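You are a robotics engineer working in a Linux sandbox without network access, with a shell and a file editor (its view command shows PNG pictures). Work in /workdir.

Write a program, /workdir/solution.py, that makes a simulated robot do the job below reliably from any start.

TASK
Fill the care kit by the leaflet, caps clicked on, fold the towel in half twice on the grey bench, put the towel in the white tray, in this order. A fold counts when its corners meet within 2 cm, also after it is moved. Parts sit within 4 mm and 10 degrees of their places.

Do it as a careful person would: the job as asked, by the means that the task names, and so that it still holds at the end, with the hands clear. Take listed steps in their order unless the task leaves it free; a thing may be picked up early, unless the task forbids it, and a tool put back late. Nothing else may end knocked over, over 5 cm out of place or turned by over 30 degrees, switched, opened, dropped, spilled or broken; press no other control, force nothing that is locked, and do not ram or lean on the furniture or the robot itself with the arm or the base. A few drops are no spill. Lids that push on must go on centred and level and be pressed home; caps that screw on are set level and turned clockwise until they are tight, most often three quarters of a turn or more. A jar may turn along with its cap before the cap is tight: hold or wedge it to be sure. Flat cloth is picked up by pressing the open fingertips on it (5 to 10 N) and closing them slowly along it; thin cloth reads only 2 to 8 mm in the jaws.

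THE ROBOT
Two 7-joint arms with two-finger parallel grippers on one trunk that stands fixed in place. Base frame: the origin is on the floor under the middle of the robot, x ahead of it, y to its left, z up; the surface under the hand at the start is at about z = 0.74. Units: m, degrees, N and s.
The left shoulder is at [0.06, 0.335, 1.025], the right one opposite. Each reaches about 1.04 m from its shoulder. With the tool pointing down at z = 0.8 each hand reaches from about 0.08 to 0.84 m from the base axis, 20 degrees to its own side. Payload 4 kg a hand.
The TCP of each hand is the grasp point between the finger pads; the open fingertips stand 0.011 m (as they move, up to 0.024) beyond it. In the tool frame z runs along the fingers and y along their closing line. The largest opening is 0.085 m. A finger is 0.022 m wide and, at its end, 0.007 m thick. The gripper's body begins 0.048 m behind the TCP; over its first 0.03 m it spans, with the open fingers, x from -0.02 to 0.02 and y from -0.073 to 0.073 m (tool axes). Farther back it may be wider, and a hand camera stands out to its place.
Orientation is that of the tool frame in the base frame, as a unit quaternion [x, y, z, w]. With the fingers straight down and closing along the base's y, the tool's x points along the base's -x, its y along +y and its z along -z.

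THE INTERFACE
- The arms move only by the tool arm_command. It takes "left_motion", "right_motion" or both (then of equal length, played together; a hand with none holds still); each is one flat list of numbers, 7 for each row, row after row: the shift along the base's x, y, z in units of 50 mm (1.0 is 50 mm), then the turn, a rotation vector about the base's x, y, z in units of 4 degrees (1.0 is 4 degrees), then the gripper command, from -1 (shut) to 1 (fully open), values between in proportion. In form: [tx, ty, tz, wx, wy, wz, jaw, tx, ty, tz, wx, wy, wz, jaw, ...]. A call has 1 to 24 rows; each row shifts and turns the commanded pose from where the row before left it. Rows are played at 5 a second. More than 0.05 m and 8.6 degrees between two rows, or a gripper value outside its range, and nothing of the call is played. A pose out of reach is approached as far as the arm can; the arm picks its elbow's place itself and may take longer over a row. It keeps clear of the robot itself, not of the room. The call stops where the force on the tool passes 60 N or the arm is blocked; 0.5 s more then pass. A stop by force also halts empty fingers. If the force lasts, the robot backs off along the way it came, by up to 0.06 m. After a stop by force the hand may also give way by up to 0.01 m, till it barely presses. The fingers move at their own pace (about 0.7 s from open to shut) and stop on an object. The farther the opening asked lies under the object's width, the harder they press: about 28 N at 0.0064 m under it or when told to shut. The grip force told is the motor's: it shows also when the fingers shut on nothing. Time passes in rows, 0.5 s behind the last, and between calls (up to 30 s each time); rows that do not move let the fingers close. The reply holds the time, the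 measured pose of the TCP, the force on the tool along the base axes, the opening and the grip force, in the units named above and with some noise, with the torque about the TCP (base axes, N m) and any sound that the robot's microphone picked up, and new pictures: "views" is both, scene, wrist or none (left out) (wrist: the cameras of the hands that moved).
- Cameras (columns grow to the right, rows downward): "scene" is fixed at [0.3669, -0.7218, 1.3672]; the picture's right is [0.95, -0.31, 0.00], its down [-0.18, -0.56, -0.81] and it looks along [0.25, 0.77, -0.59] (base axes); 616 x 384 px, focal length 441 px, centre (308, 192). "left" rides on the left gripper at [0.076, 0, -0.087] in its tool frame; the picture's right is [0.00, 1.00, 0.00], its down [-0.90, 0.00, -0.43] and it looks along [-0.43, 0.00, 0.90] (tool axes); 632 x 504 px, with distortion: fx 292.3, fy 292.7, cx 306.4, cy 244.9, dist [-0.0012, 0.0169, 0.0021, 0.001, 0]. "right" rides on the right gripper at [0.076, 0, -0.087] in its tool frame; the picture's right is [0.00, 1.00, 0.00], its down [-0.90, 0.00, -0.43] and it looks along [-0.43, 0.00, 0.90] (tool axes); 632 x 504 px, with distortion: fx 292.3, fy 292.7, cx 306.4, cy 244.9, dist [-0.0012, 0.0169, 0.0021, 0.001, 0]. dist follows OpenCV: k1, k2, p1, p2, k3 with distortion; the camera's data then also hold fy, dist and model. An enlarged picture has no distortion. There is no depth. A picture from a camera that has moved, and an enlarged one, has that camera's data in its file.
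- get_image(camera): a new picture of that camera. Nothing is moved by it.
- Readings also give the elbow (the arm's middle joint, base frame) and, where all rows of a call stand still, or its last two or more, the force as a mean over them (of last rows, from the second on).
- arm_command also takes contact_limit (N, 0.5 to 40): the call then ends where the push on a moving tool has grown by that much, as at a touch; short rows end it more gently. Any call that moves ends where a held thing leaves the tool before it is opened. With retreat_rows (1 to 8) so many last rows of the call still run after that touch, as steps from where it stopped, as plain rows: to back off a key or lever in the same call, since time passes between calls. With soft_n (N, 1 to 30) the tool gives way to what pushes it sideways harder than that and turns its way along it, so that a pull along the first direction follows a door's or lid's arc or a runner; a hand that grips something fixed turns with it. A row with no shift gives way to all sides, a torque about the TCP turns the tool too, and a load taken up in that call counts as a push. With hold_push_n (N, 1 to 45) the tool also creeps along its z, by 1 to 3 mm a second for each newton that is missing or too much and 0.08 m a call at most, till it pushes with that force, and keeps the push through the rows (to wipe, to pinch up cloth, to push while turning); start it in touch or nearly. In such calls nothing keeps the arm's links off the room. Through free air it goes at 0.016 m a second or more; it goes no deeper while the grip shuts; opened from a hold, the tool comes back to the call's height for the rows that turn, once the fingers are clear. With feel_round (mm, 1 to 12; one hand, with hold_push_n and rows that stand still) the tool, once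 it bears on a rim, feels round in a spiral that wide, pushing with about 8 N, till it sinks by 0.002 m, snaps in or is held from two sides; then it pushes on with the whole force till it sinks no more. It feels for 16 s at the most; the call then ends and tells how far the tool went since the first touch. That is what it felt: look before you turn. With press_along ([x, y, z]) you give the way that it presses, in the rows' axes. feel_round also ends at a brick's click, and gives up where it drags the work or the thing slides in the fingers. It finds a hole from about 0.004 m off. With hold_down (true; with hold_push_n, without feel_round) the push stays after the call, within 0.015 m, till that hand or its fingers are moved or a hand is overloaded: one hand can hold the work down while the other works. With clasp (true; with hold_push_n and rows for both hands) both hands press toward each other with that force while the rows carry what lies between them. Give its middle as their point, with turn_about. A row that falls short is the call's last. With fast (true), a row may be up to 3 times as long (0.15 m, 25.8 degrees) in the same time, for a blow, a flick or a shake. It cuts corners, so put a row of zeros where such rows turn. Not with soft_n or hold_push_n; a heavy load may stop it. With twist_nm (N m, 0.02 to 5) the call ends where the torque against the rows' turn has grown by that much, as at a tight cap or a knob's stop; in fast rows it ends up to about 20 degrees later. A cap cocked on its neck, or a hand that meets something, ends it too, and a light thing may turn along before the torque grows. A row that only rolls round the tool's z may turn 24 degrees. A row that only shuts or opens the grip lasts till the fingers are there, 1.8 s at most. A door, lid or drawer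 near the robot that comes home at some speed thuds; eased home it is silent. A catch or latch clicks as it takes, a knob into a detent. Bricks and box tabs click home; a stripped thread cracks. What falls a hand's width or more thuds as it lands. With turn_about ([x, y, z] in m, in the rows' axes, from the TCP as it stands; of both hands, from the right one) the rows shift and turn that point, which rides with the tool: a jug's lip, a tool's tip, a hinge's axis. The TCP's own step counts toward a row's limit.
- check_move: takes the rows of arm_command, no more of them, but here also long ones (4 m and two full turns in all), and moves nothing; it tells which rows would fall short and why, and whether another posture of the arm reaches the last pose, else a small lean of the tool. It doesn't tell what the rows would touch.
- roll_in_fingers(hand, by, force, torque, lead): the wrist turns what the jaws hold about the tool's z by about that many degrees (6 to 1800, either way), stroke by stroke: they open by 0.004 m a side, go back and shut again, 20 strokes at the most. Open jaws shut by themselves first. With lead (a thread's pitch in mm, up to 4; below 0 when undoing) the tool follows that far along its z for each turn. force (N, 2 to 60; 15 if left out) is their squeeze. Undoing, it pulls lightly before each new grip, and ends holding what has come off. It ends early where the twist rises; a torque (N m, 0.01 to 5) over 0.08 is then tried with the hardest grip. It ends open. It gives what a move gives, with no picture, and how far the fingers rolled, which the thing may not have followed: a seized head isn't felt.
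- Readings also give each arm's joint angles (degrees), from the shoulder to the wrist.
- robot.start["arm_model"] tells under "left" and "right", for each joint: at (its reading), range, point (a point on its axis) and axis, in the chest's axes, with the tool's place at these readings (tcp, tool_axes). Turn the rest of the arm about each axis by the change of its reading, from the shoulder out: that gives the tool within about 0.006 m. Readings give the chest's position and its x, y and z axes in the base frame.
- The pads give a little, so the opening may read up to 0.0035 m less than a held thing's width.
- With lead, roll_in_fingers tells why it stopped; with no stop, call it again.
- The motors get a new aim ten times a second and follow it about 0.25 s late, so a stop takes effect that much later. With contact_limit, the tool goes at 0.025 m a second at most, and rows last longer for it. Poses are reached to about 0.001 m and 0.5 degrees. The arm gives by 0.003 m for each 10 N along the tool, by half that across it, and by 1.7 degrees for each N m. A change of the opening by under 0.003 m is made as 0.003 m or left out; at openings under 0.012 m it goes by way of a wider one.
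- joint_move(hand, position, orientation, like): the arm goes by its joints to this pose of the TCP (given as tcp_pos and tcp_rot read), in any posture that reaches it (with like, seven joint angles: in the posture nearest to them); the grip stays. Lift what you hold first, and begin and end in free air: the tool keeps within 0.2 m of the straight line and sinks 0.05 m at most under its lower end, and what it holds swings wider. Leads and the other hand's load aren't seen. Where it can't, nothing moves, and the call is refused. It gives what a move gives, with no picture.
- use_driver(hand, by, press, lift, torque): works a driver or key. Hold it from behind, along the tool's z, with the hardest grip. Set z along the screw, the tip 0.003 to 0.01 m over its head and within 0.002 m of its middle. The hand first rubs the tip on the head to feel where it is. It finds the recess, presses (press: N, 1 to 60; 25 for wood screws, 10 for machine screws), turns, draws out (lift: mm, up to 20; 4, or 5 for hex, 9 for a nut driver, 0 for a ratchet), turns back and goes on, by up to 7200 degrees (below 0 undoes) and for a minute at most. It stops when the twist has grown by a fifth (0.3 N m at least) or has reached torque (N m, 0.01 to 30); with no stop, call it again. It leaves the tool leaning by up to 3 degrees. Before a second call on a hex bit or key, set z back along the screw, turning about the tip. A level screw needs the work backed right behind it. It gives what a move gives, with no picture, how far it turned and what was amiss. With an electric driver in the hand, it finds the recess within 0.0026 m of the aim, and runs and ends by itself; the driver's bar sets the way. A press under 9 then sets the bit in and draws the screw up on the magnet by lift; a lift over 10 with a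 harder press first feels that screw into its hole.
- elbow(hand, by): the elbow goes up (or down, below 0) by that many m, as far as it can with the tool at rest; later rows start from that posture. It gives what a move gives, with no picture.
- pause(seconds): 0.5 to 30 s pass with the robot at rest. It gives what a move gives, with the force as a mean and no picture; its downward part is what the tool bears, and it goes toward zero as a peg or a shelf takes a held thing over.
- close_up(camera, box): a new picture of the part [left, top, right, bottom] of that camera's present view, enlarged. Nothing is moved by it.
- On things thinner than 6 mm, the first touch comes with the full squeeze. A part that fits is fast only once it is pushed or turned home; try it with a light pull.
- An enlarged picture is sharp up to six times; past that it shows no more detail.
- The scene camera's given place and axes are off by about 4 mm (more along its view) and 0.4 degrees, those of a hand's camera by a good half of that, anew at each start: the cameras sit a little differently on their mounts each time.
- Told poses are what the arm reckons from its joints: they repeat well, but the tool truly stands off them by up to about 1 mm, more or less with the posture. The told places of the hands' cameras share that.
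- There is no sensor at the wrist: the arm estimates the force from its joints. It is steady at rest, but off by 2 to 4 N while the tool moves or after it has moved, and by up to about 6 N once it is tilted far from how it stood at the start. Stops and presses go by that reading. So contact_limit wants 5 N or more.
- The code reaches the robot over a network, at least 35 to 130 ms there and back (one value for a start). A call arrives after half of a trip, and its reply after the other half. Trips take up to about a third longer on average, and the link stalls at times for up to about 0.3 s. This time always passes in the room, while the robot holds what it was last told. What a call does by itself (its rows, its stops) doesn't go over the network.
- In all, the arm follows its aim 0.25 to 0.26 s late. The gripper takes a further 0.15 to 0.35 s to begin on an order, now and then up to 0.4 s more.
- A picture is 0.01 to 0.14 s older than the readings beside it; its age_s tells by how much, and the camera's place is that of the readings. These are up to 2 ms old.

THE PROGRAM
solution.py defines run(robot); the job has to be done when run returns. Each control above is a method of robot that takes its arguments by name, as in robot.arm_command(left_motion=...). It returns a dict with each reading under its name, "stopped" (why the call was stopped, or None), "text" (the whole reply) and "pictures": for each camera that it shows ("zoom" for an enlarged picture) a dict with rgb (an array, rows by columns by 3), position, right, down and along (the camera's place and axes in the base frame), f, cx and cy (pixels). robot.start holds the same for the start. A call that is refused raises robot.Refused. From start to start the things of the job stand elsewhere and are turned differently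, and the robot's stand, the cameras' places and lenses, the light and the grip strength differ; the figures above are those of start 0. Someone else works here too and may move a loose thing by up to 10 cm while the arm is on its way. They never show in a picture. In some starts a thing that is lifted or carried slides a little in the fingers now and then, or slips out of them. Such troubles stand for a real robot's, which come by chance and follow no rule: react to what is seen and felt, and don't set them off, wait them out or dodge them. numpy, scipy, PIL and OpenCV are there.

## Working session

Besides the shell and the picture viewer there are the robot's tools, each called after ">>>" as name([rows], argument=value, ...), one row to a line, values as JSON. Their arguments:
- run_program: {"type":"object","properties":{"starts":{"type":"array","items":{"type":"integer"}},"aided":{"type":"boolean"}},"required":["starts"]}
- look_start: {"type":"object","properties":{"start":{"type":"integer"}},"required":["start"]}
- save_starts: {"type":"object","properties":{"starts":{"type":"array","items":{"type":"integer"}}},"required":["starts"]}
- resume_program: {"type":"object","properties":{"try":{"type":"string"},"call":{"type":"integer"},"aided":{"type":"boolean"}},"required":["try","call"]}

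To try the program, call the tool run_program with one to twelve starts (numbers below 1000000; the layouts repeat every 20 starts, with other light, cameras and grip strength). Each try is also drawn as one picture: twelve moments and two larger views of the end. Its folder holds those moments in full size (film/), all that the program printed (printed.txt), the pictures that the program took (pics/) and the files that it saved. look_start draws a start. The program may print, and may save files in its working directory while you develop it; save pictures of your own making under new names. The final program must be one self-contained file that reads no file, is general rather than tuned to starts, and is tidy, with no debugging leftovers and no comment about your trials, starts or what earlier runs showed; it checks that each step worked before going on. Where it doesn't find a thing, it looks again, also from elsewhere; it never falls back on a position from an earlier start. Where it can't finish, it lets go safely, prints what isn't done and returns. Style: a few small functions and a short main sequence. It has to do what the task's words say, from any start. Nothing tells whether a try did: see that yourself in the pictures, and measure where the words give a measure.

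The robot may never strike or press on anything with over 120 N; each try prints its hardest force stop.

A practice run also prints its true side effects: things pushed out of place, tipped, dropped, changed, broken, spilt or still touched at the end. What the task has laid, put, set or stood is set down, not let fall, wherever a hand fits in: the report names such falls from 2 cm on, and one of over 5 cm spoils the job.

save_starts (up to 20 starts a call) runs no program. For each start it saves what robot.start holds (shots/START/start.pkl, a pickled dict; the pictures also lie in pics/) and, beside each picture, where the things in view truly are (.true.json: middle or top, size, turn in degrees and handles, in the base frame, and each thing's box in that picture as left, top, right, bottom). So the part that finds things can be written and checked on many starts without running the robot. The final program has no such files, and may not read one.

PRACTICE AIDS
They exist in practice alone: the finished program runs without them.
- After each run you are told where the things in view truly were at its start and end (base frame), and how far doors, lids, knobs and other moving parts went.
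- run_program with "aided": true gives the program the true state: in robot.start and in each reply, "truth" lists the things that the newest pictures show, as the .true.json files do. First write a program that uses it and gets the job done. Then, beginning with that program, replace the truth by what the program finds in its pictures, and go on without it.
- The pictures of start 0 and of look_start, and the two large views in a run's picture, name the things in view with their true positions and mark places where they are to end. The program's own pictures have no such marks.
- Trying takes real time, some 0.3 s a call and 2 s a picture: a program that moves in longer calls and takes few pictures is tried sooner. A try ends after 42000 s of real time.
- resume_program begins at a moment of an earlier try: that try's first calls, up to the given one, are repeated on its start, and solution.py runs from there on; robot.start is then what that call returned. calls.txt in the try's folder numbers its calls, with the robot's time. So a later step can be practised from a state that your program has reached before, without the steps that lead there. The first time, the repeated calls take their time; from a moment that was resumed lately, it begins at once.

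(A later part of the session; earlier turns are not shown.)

```bash
cd /workdir; ls; wc -l src/*.py; cat src/a_base.py
```

```text
__pycache__
build.sh
cal011.pkl
dev.py
exp_face.py
exp_flap.py
exp_fold.py
exp_fold2.py
exp_grip.py
exp_kit1.py
exp_kit2.py
exp_lay.py
exp_pat.py
exp_reach.py
exp_reach2.py
exp_reach3.py
exp_rel.py
exp_rel2.py
exp_towel1.py
exp_towel2.py
exp_towel3.py
exp_towel4.py
exp_towel5.py
exp_towel6.py
exp_towel7.py
exp_towel8.py
fake.py
j2.py
jl.py
js.py
kd.py
kin.py
lib0.py
m1.py
m2.py
m3.py
m4.py
mont.py
old_a_base1.py
old_b_kit1.py
old_c_towel1.py
old_c_towel2.py
old_c_towel3.py
old_c_towel4.py
old_c_towel5.py
old_c_towel6.py
old_c_towel7.py
pe.py
pics
queue.txt
runs
shots
smoke_towel.py
sol.py
solution.py
src
start0
t1.py
t10.py
t11.py
t12.py
t2.py
t3.py
t4.py
t5.py
t6.py
t7.py
t8.py
t9.py
tl.py
tl2.py
truth.py
v1.py
v2.py
v3.py
viz
vz.py
z1.py
z2.py
  346 src/a_base.py
  482 src/b_kit.py
  202 src/c_towel.py
  461 src/d_fold.py
 1491 total
"""Fill the care kit, fold the towel twice and lay it in the tray."""
import cv2
import numpy as np
from scipy import ndimage
from scipy.optimize import least_squares
from scipy.spatial.transform import Rotation

HANDS = ("left", "right")
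SIDE = {"left": 1.0, "right": -1.0}
SHOULDER = {"left": np.array([0.06, 0.335, 1.025]), "right": np.array([0.06, -0.335, 1.025])}
WRIST_TO_TCP = 0.31
ARM_FOLDED, ARM_REACH = 0.262, 0.715
OPEN = 0.085
BENCH_Z = 0.74
CAMERA_IN_TOOL = np.array([0.076, 0.0, -0.087])
CAMERA_PITCH = 25.5
UP = np.array([0.0, 0.0, 1.0])
FINGERS_DOWN = Rotation.from_quat([0.0, 1.0, 0.0, 0.0])


class Failed(Exception):
    """A step of the job cannot be finished."""


# ---------------------------------------------------------------- geometry

def unit(v):
    return np.asarray(v, float) / max(np.linalg.norm(v), 1e-9)


def heading(degrees):
    return np.array([np.cos(np.radians(degrees)), np.sin(np.radians(degrees))])


def bearing(v):
    return float(np.degrees(np.arctan2(v[1], v[0])))


def wrap(degrees):
    return (degrees + 180.0) % 360.0 - 180.0


def across(v):
    return np.array([-v[1], v[0]])


def from_frame(frame, xy):
    """Base-frame places of points that are given in a frame (x, y, yaw)."""
    xy = np.asarray(xy, float)
    return frame[:2] + xy[..., :1] * heading(frame[2]) + xy[..., 1:2] * heading(frame[2] + 90)


def to_frame(frame, xy):
    return (np.asarray(xy)[..., :2] - frame[:2]) @ np.array([heading(frame[2]), heading(frame[2] + 90)]).T


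def at_height(xy, z):
    xy = np.asarray(xy, float)[..., :2]
    return np.concatenate([xy, np.broadcast_to(z, xy.shape[:-1])[..., None]], axis=-1)


# ---------------------------------------------------------------- motion
# A pose is [x, y, z, yaw, lean x, lean y, opening]. The yaw is not wrapped, so that it also
# says which way round the wrist turns; at 180 the camera is on the far side of the hand.
# The lean is the horizontal direction, in degrees, that the fingers point to.

def pose(position, yaw, lean=(0.0, 0.0), opening=OPEN):
    return np.array([*position, yaw, *lean, opening], float)


def changed(p, shift=(0.0, 0.0, 0.0), z=None, opening=None):
    p = p.copy()
    p[:3] += shift
    p[2] = p[2] if z is None else z
    p[6] = p[6] if opening is None else opening
    return p


def rotation(p):
    lean = Rotation.from_rotvec([p[5], -p[4], 0.0], degrees=True)
    return lean * Rotation.from_euler("z", p[3], degrees=True) * FINGERS_DOWN


def finger_length(opening):
    """How far the fingertips stand beyond the TCP; the linkage pushes them out as it shuts."""
    return np.sqrt(0.0575 ** 2 - (opening / 2 - 0.0055) ** 2) - 0.033


def easy_yaw(hand, xy):
    """The yaw at which the last joint is in the middle of its range."""
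    return 180.0 + bearing(np.asarray(xy)[:2] - SHOULDER[hand][:2])


def stretch(hand, p, shifts=0.0):
    """Distance from the shoulder to the wrist, also with the pose shifted."""
    return np.linalg.norm(p[:3] + shifts - WRIST_TO_TCP * rotation(p).apply(UP) - SHOULDER[hand], axis=-1)


def within_reach(hand, p, outward=None):
    """The pose, with the fingers leant away from the shoulder or toward it as far as the arm needs."""
    p = p.copy()
    outward = unit(p[:2] - SHOULDER[hand][:2]) if outward is None else outward
    for _ in range(45):
        p[4:6] += outward * (int(stretch(hand, p) > ARM_REACH) - int(stretch(hand, p) < ARM_FOLDED))
    return p


def rows(start, path):
    """The rows of arm_command that lead from a pose through the poses of a path."""
    numbers = []
    for last, p in zip([start, *path], path):
        turn = (rotation(p) * rotation(last).inv()).as_rotvec(degrees=True)
        numbers += [*(p[:3] - last[:3]) / 0.05, *turn / 4, np.clip(2 * p[6] / OPEN - 1, -1, 1)]
    return [float(v) for v in numbers]


class Arms:
    """Keeps the commanded pose of both hands and turns poses into rows."""

    def __init__(self, robot):
        self.robot = robot
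        self.reply = robot.start
        self.pose = {}
        self.mount = {hand: np.zeros(6) for hand in HANDS}
        for hand in HANDS:
            yaw = easy_yaw(hand, self.position(hand)) - SIDE[hand] * self.reply[hand + "_joint angles"][6]
            self.pose[hand] = pose(self.position(hand), yaw, opening=min(self.width(hand), OPEN))
            self.sync(hand)

    def position(self, hand):
        return np.array(self.reply[hand + "_tcp_pos"])

    def force(self, hand):
        return np.array(self.reply[hand + "_force"])

    def width(self, hand):
        return self.reply[hand + "_gripper_width"]

    def sync(self, hand):
        """Take the measured pose as the commanded one."""
        old = self.pose[hand]
        turn = Rotation.from_quat(self.reply[hand + "_tcp_rot"])
        along = turn.apply(UP)
        lean = unit(along[:2]) * np.degrees(np.arccos(min(-along[2], 1.0)))
        rest = rotation(pose(UP, 0.0, lean)).inv() * turn
        yaw = -bearing(rest.apply([1.0, 0.0, 0.0]))
        self.pose[hand] = pose(self.position(hand), old[3] + wrap(yaw - old[3]), lean, old[6])

    def play(self, paths, **options):
        """Play one pose a row for each hand in paths. Returns why it stopped early, if it did."""
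        count = len(next(iter(paths.values())))
        for first in range(0, count, 24):
            motions = {hand + "_motion": rows(self.pose[hand], path[first:first + 24]) for hand, path in paths.items()}
            self.reply = self.robot.arm_command(**motions, **options)
            for hand, path in paths.items():
                self.pose[hand] = path[min(first + 24, count) - 1].copy()
            why = self.reply["stopped"] or ("fell short" if any(self.astray(hand) for hand in paths) else None)
            if why:
                for hand in paths:
                    self.sync(hand)
                return why
        return None

    def astray(self, hand):
        """Whether the hand is off its commanded pose without pressing on something."""
        turn = Rotation.from_quat(self.reply[hand + "_tcp_rot"]) * rotation(self.pose[hand]).inv()
        off = np.linalg.norm(self.position(hand) - self.pose[hand][:3]) > 0.008 or turn.magnitude() > np.radians(6)
        return off and np.linalg.norm(self.force(hand)) < 9

    def move(self, *goals, step=0.04, rest=0, **options):
        """Go straight through the goals, each a dict of poses by hand, then stand for rest rows."""
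        paths = {hand: [self.pose[hand]] for hand in goals[0]}
        for goal in goals:
            spans = [np.abs(goal[hand] - path[-1]) for hand, path in paths.items()]
            count = max(max(np.linalg.norm(s[:3]) / step, (s[3] + np.linalg.norm(s[4:6])) / 8.4) for s in spans)
            for hand, path in paths.items():
                path += list(np.linspace(path[-1], goal[hand], max(int(np.ceil(count - 1e-6)), 1) + 1)[1:])
        return self.play({hand: path[1:] + path[-1:] * rest for hand, path in paths.items()}, **options)

    def go(self, hand, *poses, **options):
        return self.move(*[{hand: p} for p in poses], **options)

    def reaches(self, *goals):
        """Whether the hands could go straight through the goals, eight at the most."""
        motions = {}
        for hand in goals[0]:
            nodes = [self.pose[hand]] + [goal[hand] for goal in goals]
            motions[hand + "_motion"] = rows(nodes[0], [p for a, b in zip(nodes, nodes[1:]) for p in np.linspace(a, b, 4)[1:]])
        try:
            return "short" not in self.robot.check_move(**motions)["text"]
        except self.robot.Refused:
            return False

    def untwist(self, hand):
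        """Bring the arm back to its usual posture, if it has wound itself round its shoulder."""
        joints, p = self.reply[hand + "_joint angles"], self.pose[hand]
        wrist = p[:3] - WRIST_TO_TCP * rotation(p).apply(UP)
        toward = -SIDE[hand] * bearing(wrist[:2] - SHOULDER[hand][:2])
        if joints[1] > 0 and abs(joints[0] - toward) < 75:
            return
        print("untwist", hand, joints)
        like = [toward - 15, 25, -25, 100, 10, 60, SIDE[hand] * (easy_yaw(hand, wrist) - p[3])]
        try:
            self.reply = self.robot.joint_move(hand=hand, position=p[:3].tolist(), orientation=rotation(p).as_quat().tolist(),
                                               like=[float(np.clip(j, -170, 170)) for j in like])
        except self.robot.Refused:
            return
        print("   now", self.reply[hand + "_joint angles"], self.reply["t"])
        self.sync(hand)

    def seen(self, hand):
        """The hand's picture from the end of the last move."""
        picture = self.reply.get("pictures", {}).get(hand) or self.robot.get_image(camera=hand)["pictures"][hand]
        return remounted(picture, self.mount[hand])

    def close_up(self, hand, picture, point, half):
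        """An enlarged picture of what lies within half of a point in the hand's present picture."""
        size = np.clip(half * picture["f"] / np.linalg.norm(point - picture["position"]), 40, 200) * np.array([1.25, 1.0])
        middle = np.clip(project(picture, point), size, picture["rgb"].shape[1::-1] - size)
        reply = self.robot.close_up(camera=hand, box=[int(v) for v in (*middle - size, *middle + size)])
        return remounted(reply["pictures"]["zoom"], self.mount[hand])


# ---------------------------------------------------------------- pictures

def project(picture, points):
    """Pixels of points in the base frame."""
    d = np.asarray(points, float) - picture["position"]
    depth = np.maximum(d @ picture["along"], 1e-3)
    x, y = d @ picture["right"] / depth, d @ picture["down"] / depth
    if "dist" in picture:
        k1, k2, p1, p2, k3 = picture["dist"]
        r2 = np.minimum(x * x + y * y, 4.0)
        gain = 1 + r2 * (k1 + r2 * (k2 + r2 * k3))
        x, y = (x * gain + 2 * p1 * x * y + p2 * (r2 + 2 * x * x),
                y * gain + p1 * (r2 + 2 * y * y) + 2 * p2 * x * y)
    return np.stack([picture["cx"] + picture["f"] * x, picture["cy"] + picture.get("fy", picture["f"]) * y], axis=-1)


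def sample(image, pixels, outside=0.0):
    """Values of an image at pixels (rows by columns by 2) that count from the picture's corner."""
    pixels = (pixels - 0.5).astype(np.float32)
    return cv2.remap(image, pixels[..., 0], pixels[..., 1], cv2.INTER_LINEAR,
                     borderMode=cv2.BORDER_CONSTANT, borderValue=[outside] * 4)


class Plan:
    """A square grid on a level plane; the first index runs along x, the second along y."""

    def __init__(self, centre, half, cell, z):
        self.cell, self.z = cell, z
        self.size = 2 * int(round(half / cell)) + 1
        self.origin = np.asarray(centre, float)[:2] - cell * (self.size // 2)
        self.points = at_height(self.place(np.moveaxis(np.indices((self.size, self.size)), 0, -1)), z)

    def place(self, index):
        return self.origin + self.cell * np.asarray(index)

    def index(self, xy):
        return (np.asarray(xy)[..., :2] - self.origin) / self.cell

    def draw(self, picture, image, outside=0.0):
        return sample(image, project(picture, self.points), outside)


def remounted(picture, mount):
    """The picture with its camera shifted and turned in its own axes."""
    axes = np.array([picture["right"], picture["down"], picture["along"]])
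    right, down, along = Rotation.from_rotvec(mount[3:]).as_matrix().T @ axes
    return dict(picture, position=picture["position"] + mount[:3] @ axes, right=right, down=down, along=along)


def in_view(picture, pixels):
    """Which pixels lie in the picture and clear of the fingers."""
    rows, columns = picture["rgb"].shape[:2]
    fingers = (pixels[..., 1] > picture["cy"] + 25) & ("dist" in picture)
    return (pixels > 2).all(axis=-1) & (pixels < [columns - 2, rows - 2]).all(axis=-1) & ~fingers


def steps_seen(picture, frame, model, reach):
    """Where the steps from dark to light of a model (rows of x, y, z and the way to the light side) are seen:
    model points, pixels and normals in m a pixel. Also how many of the model's points were in view."""
    model = np.array(model)
    points = at_height(from_frame(frame, model), model[:, 2])
    outward = at_height(from_frame(frame * [0, 0, 1], model[:, 3:]), 0.0)
    offsets = np.linspace(-reach, reach, 41)
    lines = project(picture, points[:, None] + offsets[:, None] * outward[:, None])
    rise = np.gradient(sample(cv2.GaussianBlur(picture["rgb"].mean(axis=2), (0, 0), 0.7), lines), offsets, axis=1)
    peak = rise.argmax(axis=1)
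    weight = np.maximum(rise - 0.5 * rise.max(axis=1, keepdims=True), 0) * (np.abs(offsets - offsets[peak, None]) < 0.0015)
    found = points + outward * (weight @ offsets / (weight.sum(axis=1) + 1e-9))[:, None]
    pixels = project(picture, found)
    tangent = project(picture, found + 0.001 * np.cross(outward, UP)) - pixels
    scale = np.linalg.norm(found - picture["position"], axis=1) / picture["f"] / (np.linalg.norm(tangent, axis=1) + 1e-9)
    visible = in_view(picture, lines).all(axis=1)
    seen = visible & (peak > 1) & (peak < 39) & (rise.max(axis=1) > 12 * np.percentile(picture["rgb"][::8, ::8], 80))
    return model[seen, :3], pixels[seen], (tangent[:, ::-1] * [-1, 1] * scale[:, None])[seen], visible.sum()


def fit_edges(model_of, pictures, frame, mount, reach):
    """The frame of a thing with straight edges, the camera's mounting error (refined only from
    several pictures), and the share of the edges in view that agree with them."""
    steps = np.diag([0.001, 0.001, 0.4, 0.001, 0.001, 0.001, 0.003, 0.003, 0.003])[:9 if len(pictures) > 1 else 3]
    state = np.r_[frame, mount]
    for width in (reach, max(reach / 2, 0.003), 0.003, 0.002):
        edges = [steps_seen(remounted(p, state[3:]), state[:3], model_of(state[:3], p["position"]), width) for p in pictures]

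        def gaps(trial):
            return 1000 * np.concatenate([
                ((project(remounted(picture, trial[3:]), at_height(from_frame(trial, model), model[:, 2])) - pixels) * normals).sum(axis=1)
                for picture, (model, pixels, normals, _) in zip(pictures, edges)])

        def misfit(change):
            trial, soft = state + change @ steps, 200 * width
            return np.r_[soft * np.arctan(gaps(trial) / soft), 0.2 * change[:3], 500 * trial[3:6], 400 * trial[6:]]

        state = state + least_squares(misfit, np.zeros(len(steps)), max_nfev=15).x @ steps
    return state[:3], state[3:], np.sum(np.abs(gaps(state)) < 1.5) / (sum(edge[3] for edge in edges) + 15)


def bench_colour(picture):
    """The colour of the commonest plain, nearly grey surface in a picture."""
    rgb = cv2.GaussianBlur(picture["rgb"].astype(np.float32), (0, 0), 2)[::4, ::4].reshape(-1, 3) + 4
    tint = np.log(rgb[:, [0, 2]] / rgb[:, [1]])
    grey = (np.abs(tint).max(axis=1) < 0.28) & (rgb[:, 1] > 0.5 * np.percentile(rgb[:, 1], 90))
    if grey.sum() < 50:
        return np.full(3, 160.0)
    votes, *edges = np.histogram2d(*tint[grey].T, bins=56, range=[[-0.28, 0.28]] * 2)
    peak = np.unravel_index(ndimage.gaussian_filter(votes, 1.0).argmax(), votes.shape)
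    mode = np.array([edge[k] + 0.005 for edge, k in zip(edges, peak)])
    return np.median(rgb[grey & (np.abs(tint - mode).max(axis=1) < 0.04)], axis=0)


def balanced(picture, white=None, blur=0.8):
    """The picture's colours relative to the bench's."""
    rgb = cv2.GaussianBlur(picture["rgb"].astype(np.float32), (0, 0), blur) + 4
    return (rgb / (bench_colour(picture) if white is None else white)).astype(np.float32)


def view_pose(hand, target, distance, yaw, lean=0.0, off_axis=0.0, opening=OPEN):
    """A pose whose camera has the target off_axis degrees above the middle of its picture.
    The fingers lean toward the camera's side by lean degrees."""
    p = pose(UP, yaw, -lean * heading(yaw), opening)
    angle = np.radians(CAMERA_PITCH - off_axis)
    p[:3] = target - rotation(p).apply(CAMERA_IN_TOOL + distance * np.array([-np.sin(angle), 0.0, np.cos(angle)]))
    return p
```

```bash
cd /workdir; cat src/c_towel.py
```

```text
# ---------------------------------------------------------------- the towel

TOWEL_SIDE = 0.297
PLY = 0.0012
INSET = 0.018
PRESS = 9.0
GAP = 0.003
BITE = 0.044
OVERHANG = 0.022
TILT, FLAT = 45.0, 72.0
AHEAD, DEPTH = 0.028, 0.022
X, Y = np.eye(2)


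class Spoilt(Exception):
    """The towel is not held or does not lie as it should."""


def bench_edges(corner, camera):
    """The bench's front and left edges, from the corner where they meet; from outside, its side would confuse."""
    x, y = to_frame(corner, camera)
    run = np.linspace(0.01, 0.4, 60)
    return [(0, -s, BENCH_Z, 1, 0) for s in run[:60 if x > 0 else 1]] + [(s, 0, BENCH_Z, 0, -1) for s in run[:60 if y < 0 else 1]]


def find_bench(picture):
    """The bench's front left corner as a frame, or None."""
    plan = Plan((0.4, 0.3), 0.45, 0.004, BENCH_Z)
    pale = np.clip((plan.draw(picture, balanced(picture)[..., 2].copy()) - 0.55) / 0.25, 0, 1)
    clear = ndimage.minimum_filter(in_view(picture, project(picture, plan.points)), 7)
    front, left = [clear * sign * ndimage.gaussian_filter(pale, 1.0, order=order) for sign, order in ((1, (1, 0)), (-1, (0, 1)))]
    strength = np.minimum(ndimage.uniform_filter1d(front, 31, axis=1, origin=15), ndimage.uniform_filter1d(left, 31, axis=0, origin=-15))
    return np.r_[plan.place(np.unravel_index(strength.argmax(), strength.shape)), 0.0] if strength.max() > 0.1 else None


def towel_mask(picture):
    """The orange patches of a picture with their paler sheen, but without the wooden floor."""
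    rgb = balanced(picture)
    warm = np.log(rgb[..., 0] / rgb[..., 2])
    core = cv2.erode((warm > 0.85).astype(np.uint8), np.ones((3, 3))) > 0
    mask = core.copy()
    for level in (0.7, 0.55, 0.42, 0.3):
        labels, count = ndimage.label(warm > level)
        sizes = np.bincount(labels.ravel())
        share = np.bincount(labels[mask], minlength=count + 1) / np.maximum(sizes, 1)
        share[0] = 0.0
        mask |= share[labels] > (0.2 if level > 0.6 else 0.65)
    return mask.astype(np.float32)


def outline(plan, mask):
    """The outline of the largest patch, counter-clockwise, one point a millimetre, and its area."""
    contours, _ = cv2.findContours((mask > 0.5).astype(np.uint8), cv2.RETR_EXTERNAL, cv2.CHAIN_APPROX_NONE)
    if not contours:
        return None, 0.0
    points = plan.place(max(contours, key=cv2.contourArea)[:, 0, ::-1])
    area = 0.5 * np.sum(points[:, 0] * np.roll(points[:, 1], -1) - points[:, 1] * np.roll(points[:, 0], -1))
    points = ndimage.gaussian_filter1d(points[::1 if area > 0 else -1], 1.5, axis=0, mode="wrap")
    points = np.vstack([points, points[:1]])
    run = np.r_[0, np.cumsum(np.linalg.norm(np.diff(points, axis=0), axis=1))]
    even = np.arange(0, max(run[-1], 0.002), 0.001)
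    return np.stack([np.interp(even, run, points[:, k]) for k in (0, 1)], axis=1), abs(area)


def line_through(points):
    """A point and the direction of the best line, and the points' scatter about it."""
    middle = points.mean(axis=0)
    direction = np.linalg.svd(points - middle, full_matrices=False)[2][0]
    direction *= np.sign(direction @ (points[-1] - points[0])) or 1.0
    return middle, direction, np.std((points - middle) @ across(direction))


def crossing(p, u, q, v):
    return p + u * ((q - p) @ across(v)) / (u @ across(v))


class Tip:
    """A convex bend of the outline, with how much it looks like a corner of the towel."""

    def __init__(self, points, index):
        self.index = index
        before = line_through(stretch_of(points, index - 45, 40))
        after = line_through(stretch_of(points, index + 6, 40))
        self.angle = 180.0 - wrap(bearing(after[1]) - bearing(before[1]))
        self.inward = unit(across(before[1]) + across(after[1]))
        self.place = points[index]
        self.quality = 0.0
        if 50 < self.angle < 135:
            apex = crossing(*before[:2], *after[:2])
            gap = np.linalg.norm(apex - points[index])
            self.quality = np.exp(-0.5 * (((self.angle - 90) / 14) ** 2 + (max(gap - 0.003, 0) / 0.004) ** 2
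                                          + (max(before[2], after[2]) / 0.0015) ** 2))
            if gap < 0.006:
                self.place = apex


def tips(points):
    if points is None or len(points) < 100:
        return []
    ahead, behind = np.roll(points, -16, axis=0) - points, points - np.roll(points, 16, axis=0)
    turn = np.degrees(np.arctan2(behind[:, 0] * ahead[:, 1] - behind[:, 1] * ahead[:, 0], (ahead * behind).sum(axis=1)))
    peaks = (turn == ndimage.maximum_filter1d(turn, 31, mode="wrap")) & (turn > 28)
    return [Tip(points, int(i)) for i in np.flatnonzero(peaks)]


def stretch_of(points, first, count):
    """So many points of the outline from the first on, backward if the count is negative."""
    return points.take(range(first, first + count, np.sign(count)), axis=0, mode="wrap")


def bulge(points):
    """How far a stretch of the outline strays from its chord."""
    return np.abs((points - points[0]) @ across(unit(points[-1] - points[0]))).max()


def grips(points, found, combed):
    """Pairs of tips to lift the towel by, each with its worth; from the first to the second the towel is on the left.
    A whole edge is best. A corner and a point of one of its edges bring a whole edge out; once the towel is combed,
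    its nearest tip is a corner. A heap is taken by its longest, sharpest lobes."""
    middle, area = points.mean(axis=0), cv2.contourArea(points.astype(np.float32))
    for a in found:
        for b in found:
            run, span = (b.index - a.index) % len(points), np.linalg.norm(b.place - a.place)
            if 0.25 < span < 0.325 and run < 350 and bulge(stretch_of(points, a.index, run)) < 0.025 and area > 0.05 \
                    and max(abs(a.angle - 90), abs(b.angle - 90)) < 28 and max(a.quality, b.quality) > 0.3:
                yield 3 + a.quality + b.quality - abs(span - TOWEL_SIDE) / 0.04, a, b
            elif 0.08 < span and run < len(points) / 2:
                lobes = sum(min(np.linalg.norm(t.place - middle), 0.13) - max(t.angle, 45) / 1000 for t in (a, b))
                yield 10 * lobes - 5 * span - 0.6, a, b
        trailing = combed and a.angle < 115 and a.place[0] < points[:, 0].min() + 0.005
        for way in (1, -1) * int(trailing or a.quality > 0.35):
            arm = next((n for n in range(60, 260, 5) if bulge(stretch_of(points, a.index, way * n)) > 0.004 + 3e-5 * n), 260)
            if arm > 125 or trailing:
                b = Tip(points, (a.index + way * np.clip(arm - 20, 115, 210)) % len(points))
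                b.inward, b.quality = 0.707 * across(way * unit(b.place - a.place)), 0.0
                yield (1 + 0.5 * max(a.quality, trailing) + arm / 400 + 0.15 * (b.place[1] > a.place[1]), *(a, b)[::way])


def ranked(points, found, combed):
    """The grips with their worth, the best first. The near edge, which was combed last, is the likeliest to be clean."""
    options = []
    for worth, a, b in grips(points, found, combed):
        for grip in (Grip(a, b, 1.0), Grip(b, a, -1.0)):
            _, angle, _, inward = grip.line()
            options += [(worth + 0.3 * inward[0] * (worth > 1) - 0.02 * abs(angle - 90) / 90, grip)] * int(abs(angle - 90) < 115)
    return sorted(options, key=lambda option: -option[0])


def quad(points):
    """The outline's outermost points toward its four corners: near left, near right, far left, far right."""
    turn = cv2.minAreaRect((points * 1000).astype(np.float32))[2]
    ahead = heading((turn + 45) % 90 - 45)
    return np.array([points[np.argmax(points @ (x * ahead + y * across(ahead)))] for x in (-1, 1) for y in (1, -1)])


def touch_pose(xy, up, yaw, lean, opening):
    """The pose with the lowest edge of the fingertips up above the bench at xy."""
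    p = pose(at_height(xy, BENCH_Z + up), yaw, lean, opening)
    return changed(p, 0.009 * np.sin(np.radians(np.linalg.norm(lean))) * UP - finger_length(opening) * rotation(p).apply(UP))


def fingertip(p, side=0.0):
    """The point between the fingertips or, with a side, the end of that pad."""
    return p[:3] + rotation(p).apply([0.0, side * p[6] / 2, finger_length(p[6])])


def opened(p, opening, side=0.0):
    """The pose with another opening in which that fingertip keeps its place."""
    new = changed(p, opening=opening)
    return changed(new, fingertip(p, side) - fingertip(new, side))


def face_pose(hand, xy, up, angle, opening=0.0, tilt=TILT, roll=0.0, back=0.0):
    """The hand at its own side of the towel, whose side edges run at angle, with the fingers leant inward
    by tilt and backward by back. The end of the lower pad is up above the bench at xy."""
    p = pose(UP, 180 + angle + SIDE[hand] * roll, tilt * heading(angle - SIDE[hand] * 90) - back * heading(angle), opening)
    return changed(p, at_height(xy, BENCH_Z + up) - fingertip(p, -SIDE[hand]))


class Corner:
    """A near corner of the towel on a hand's side."""

    def __init__(self, hand, place, angle):
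        self.hand, self.place, self.angle = hand, place, angle

    def point(self, ahead, inward):
        return self.place + ahead * heading(self.angle) + inward * heading(self.angle - SIDE[self.hand] * 90)


class Grip:
    """A tip for each hand. The towel lies to the right of the line from the right hand to the left one, if the way is 1."""

    def __init__(self, left, right, way):
        self.ends, self.way = {"left": left, "right": right}, way

    def line(self):
        """Centre, angle and span of two pinches whose outer fingers stand just off the towel, and the direction into it."""
        left, right = [t.place + 1.414 * INSET * t.inward for t in self.ends.values()]
        inward = -self.way * across(unit(left - right))
        return (left + right) / 2 + inward * (BITE / 2 - GAP - INSET), 90 + wrap(bearing(left - right) - 90), np.linalg.norm(left - right), inward
```

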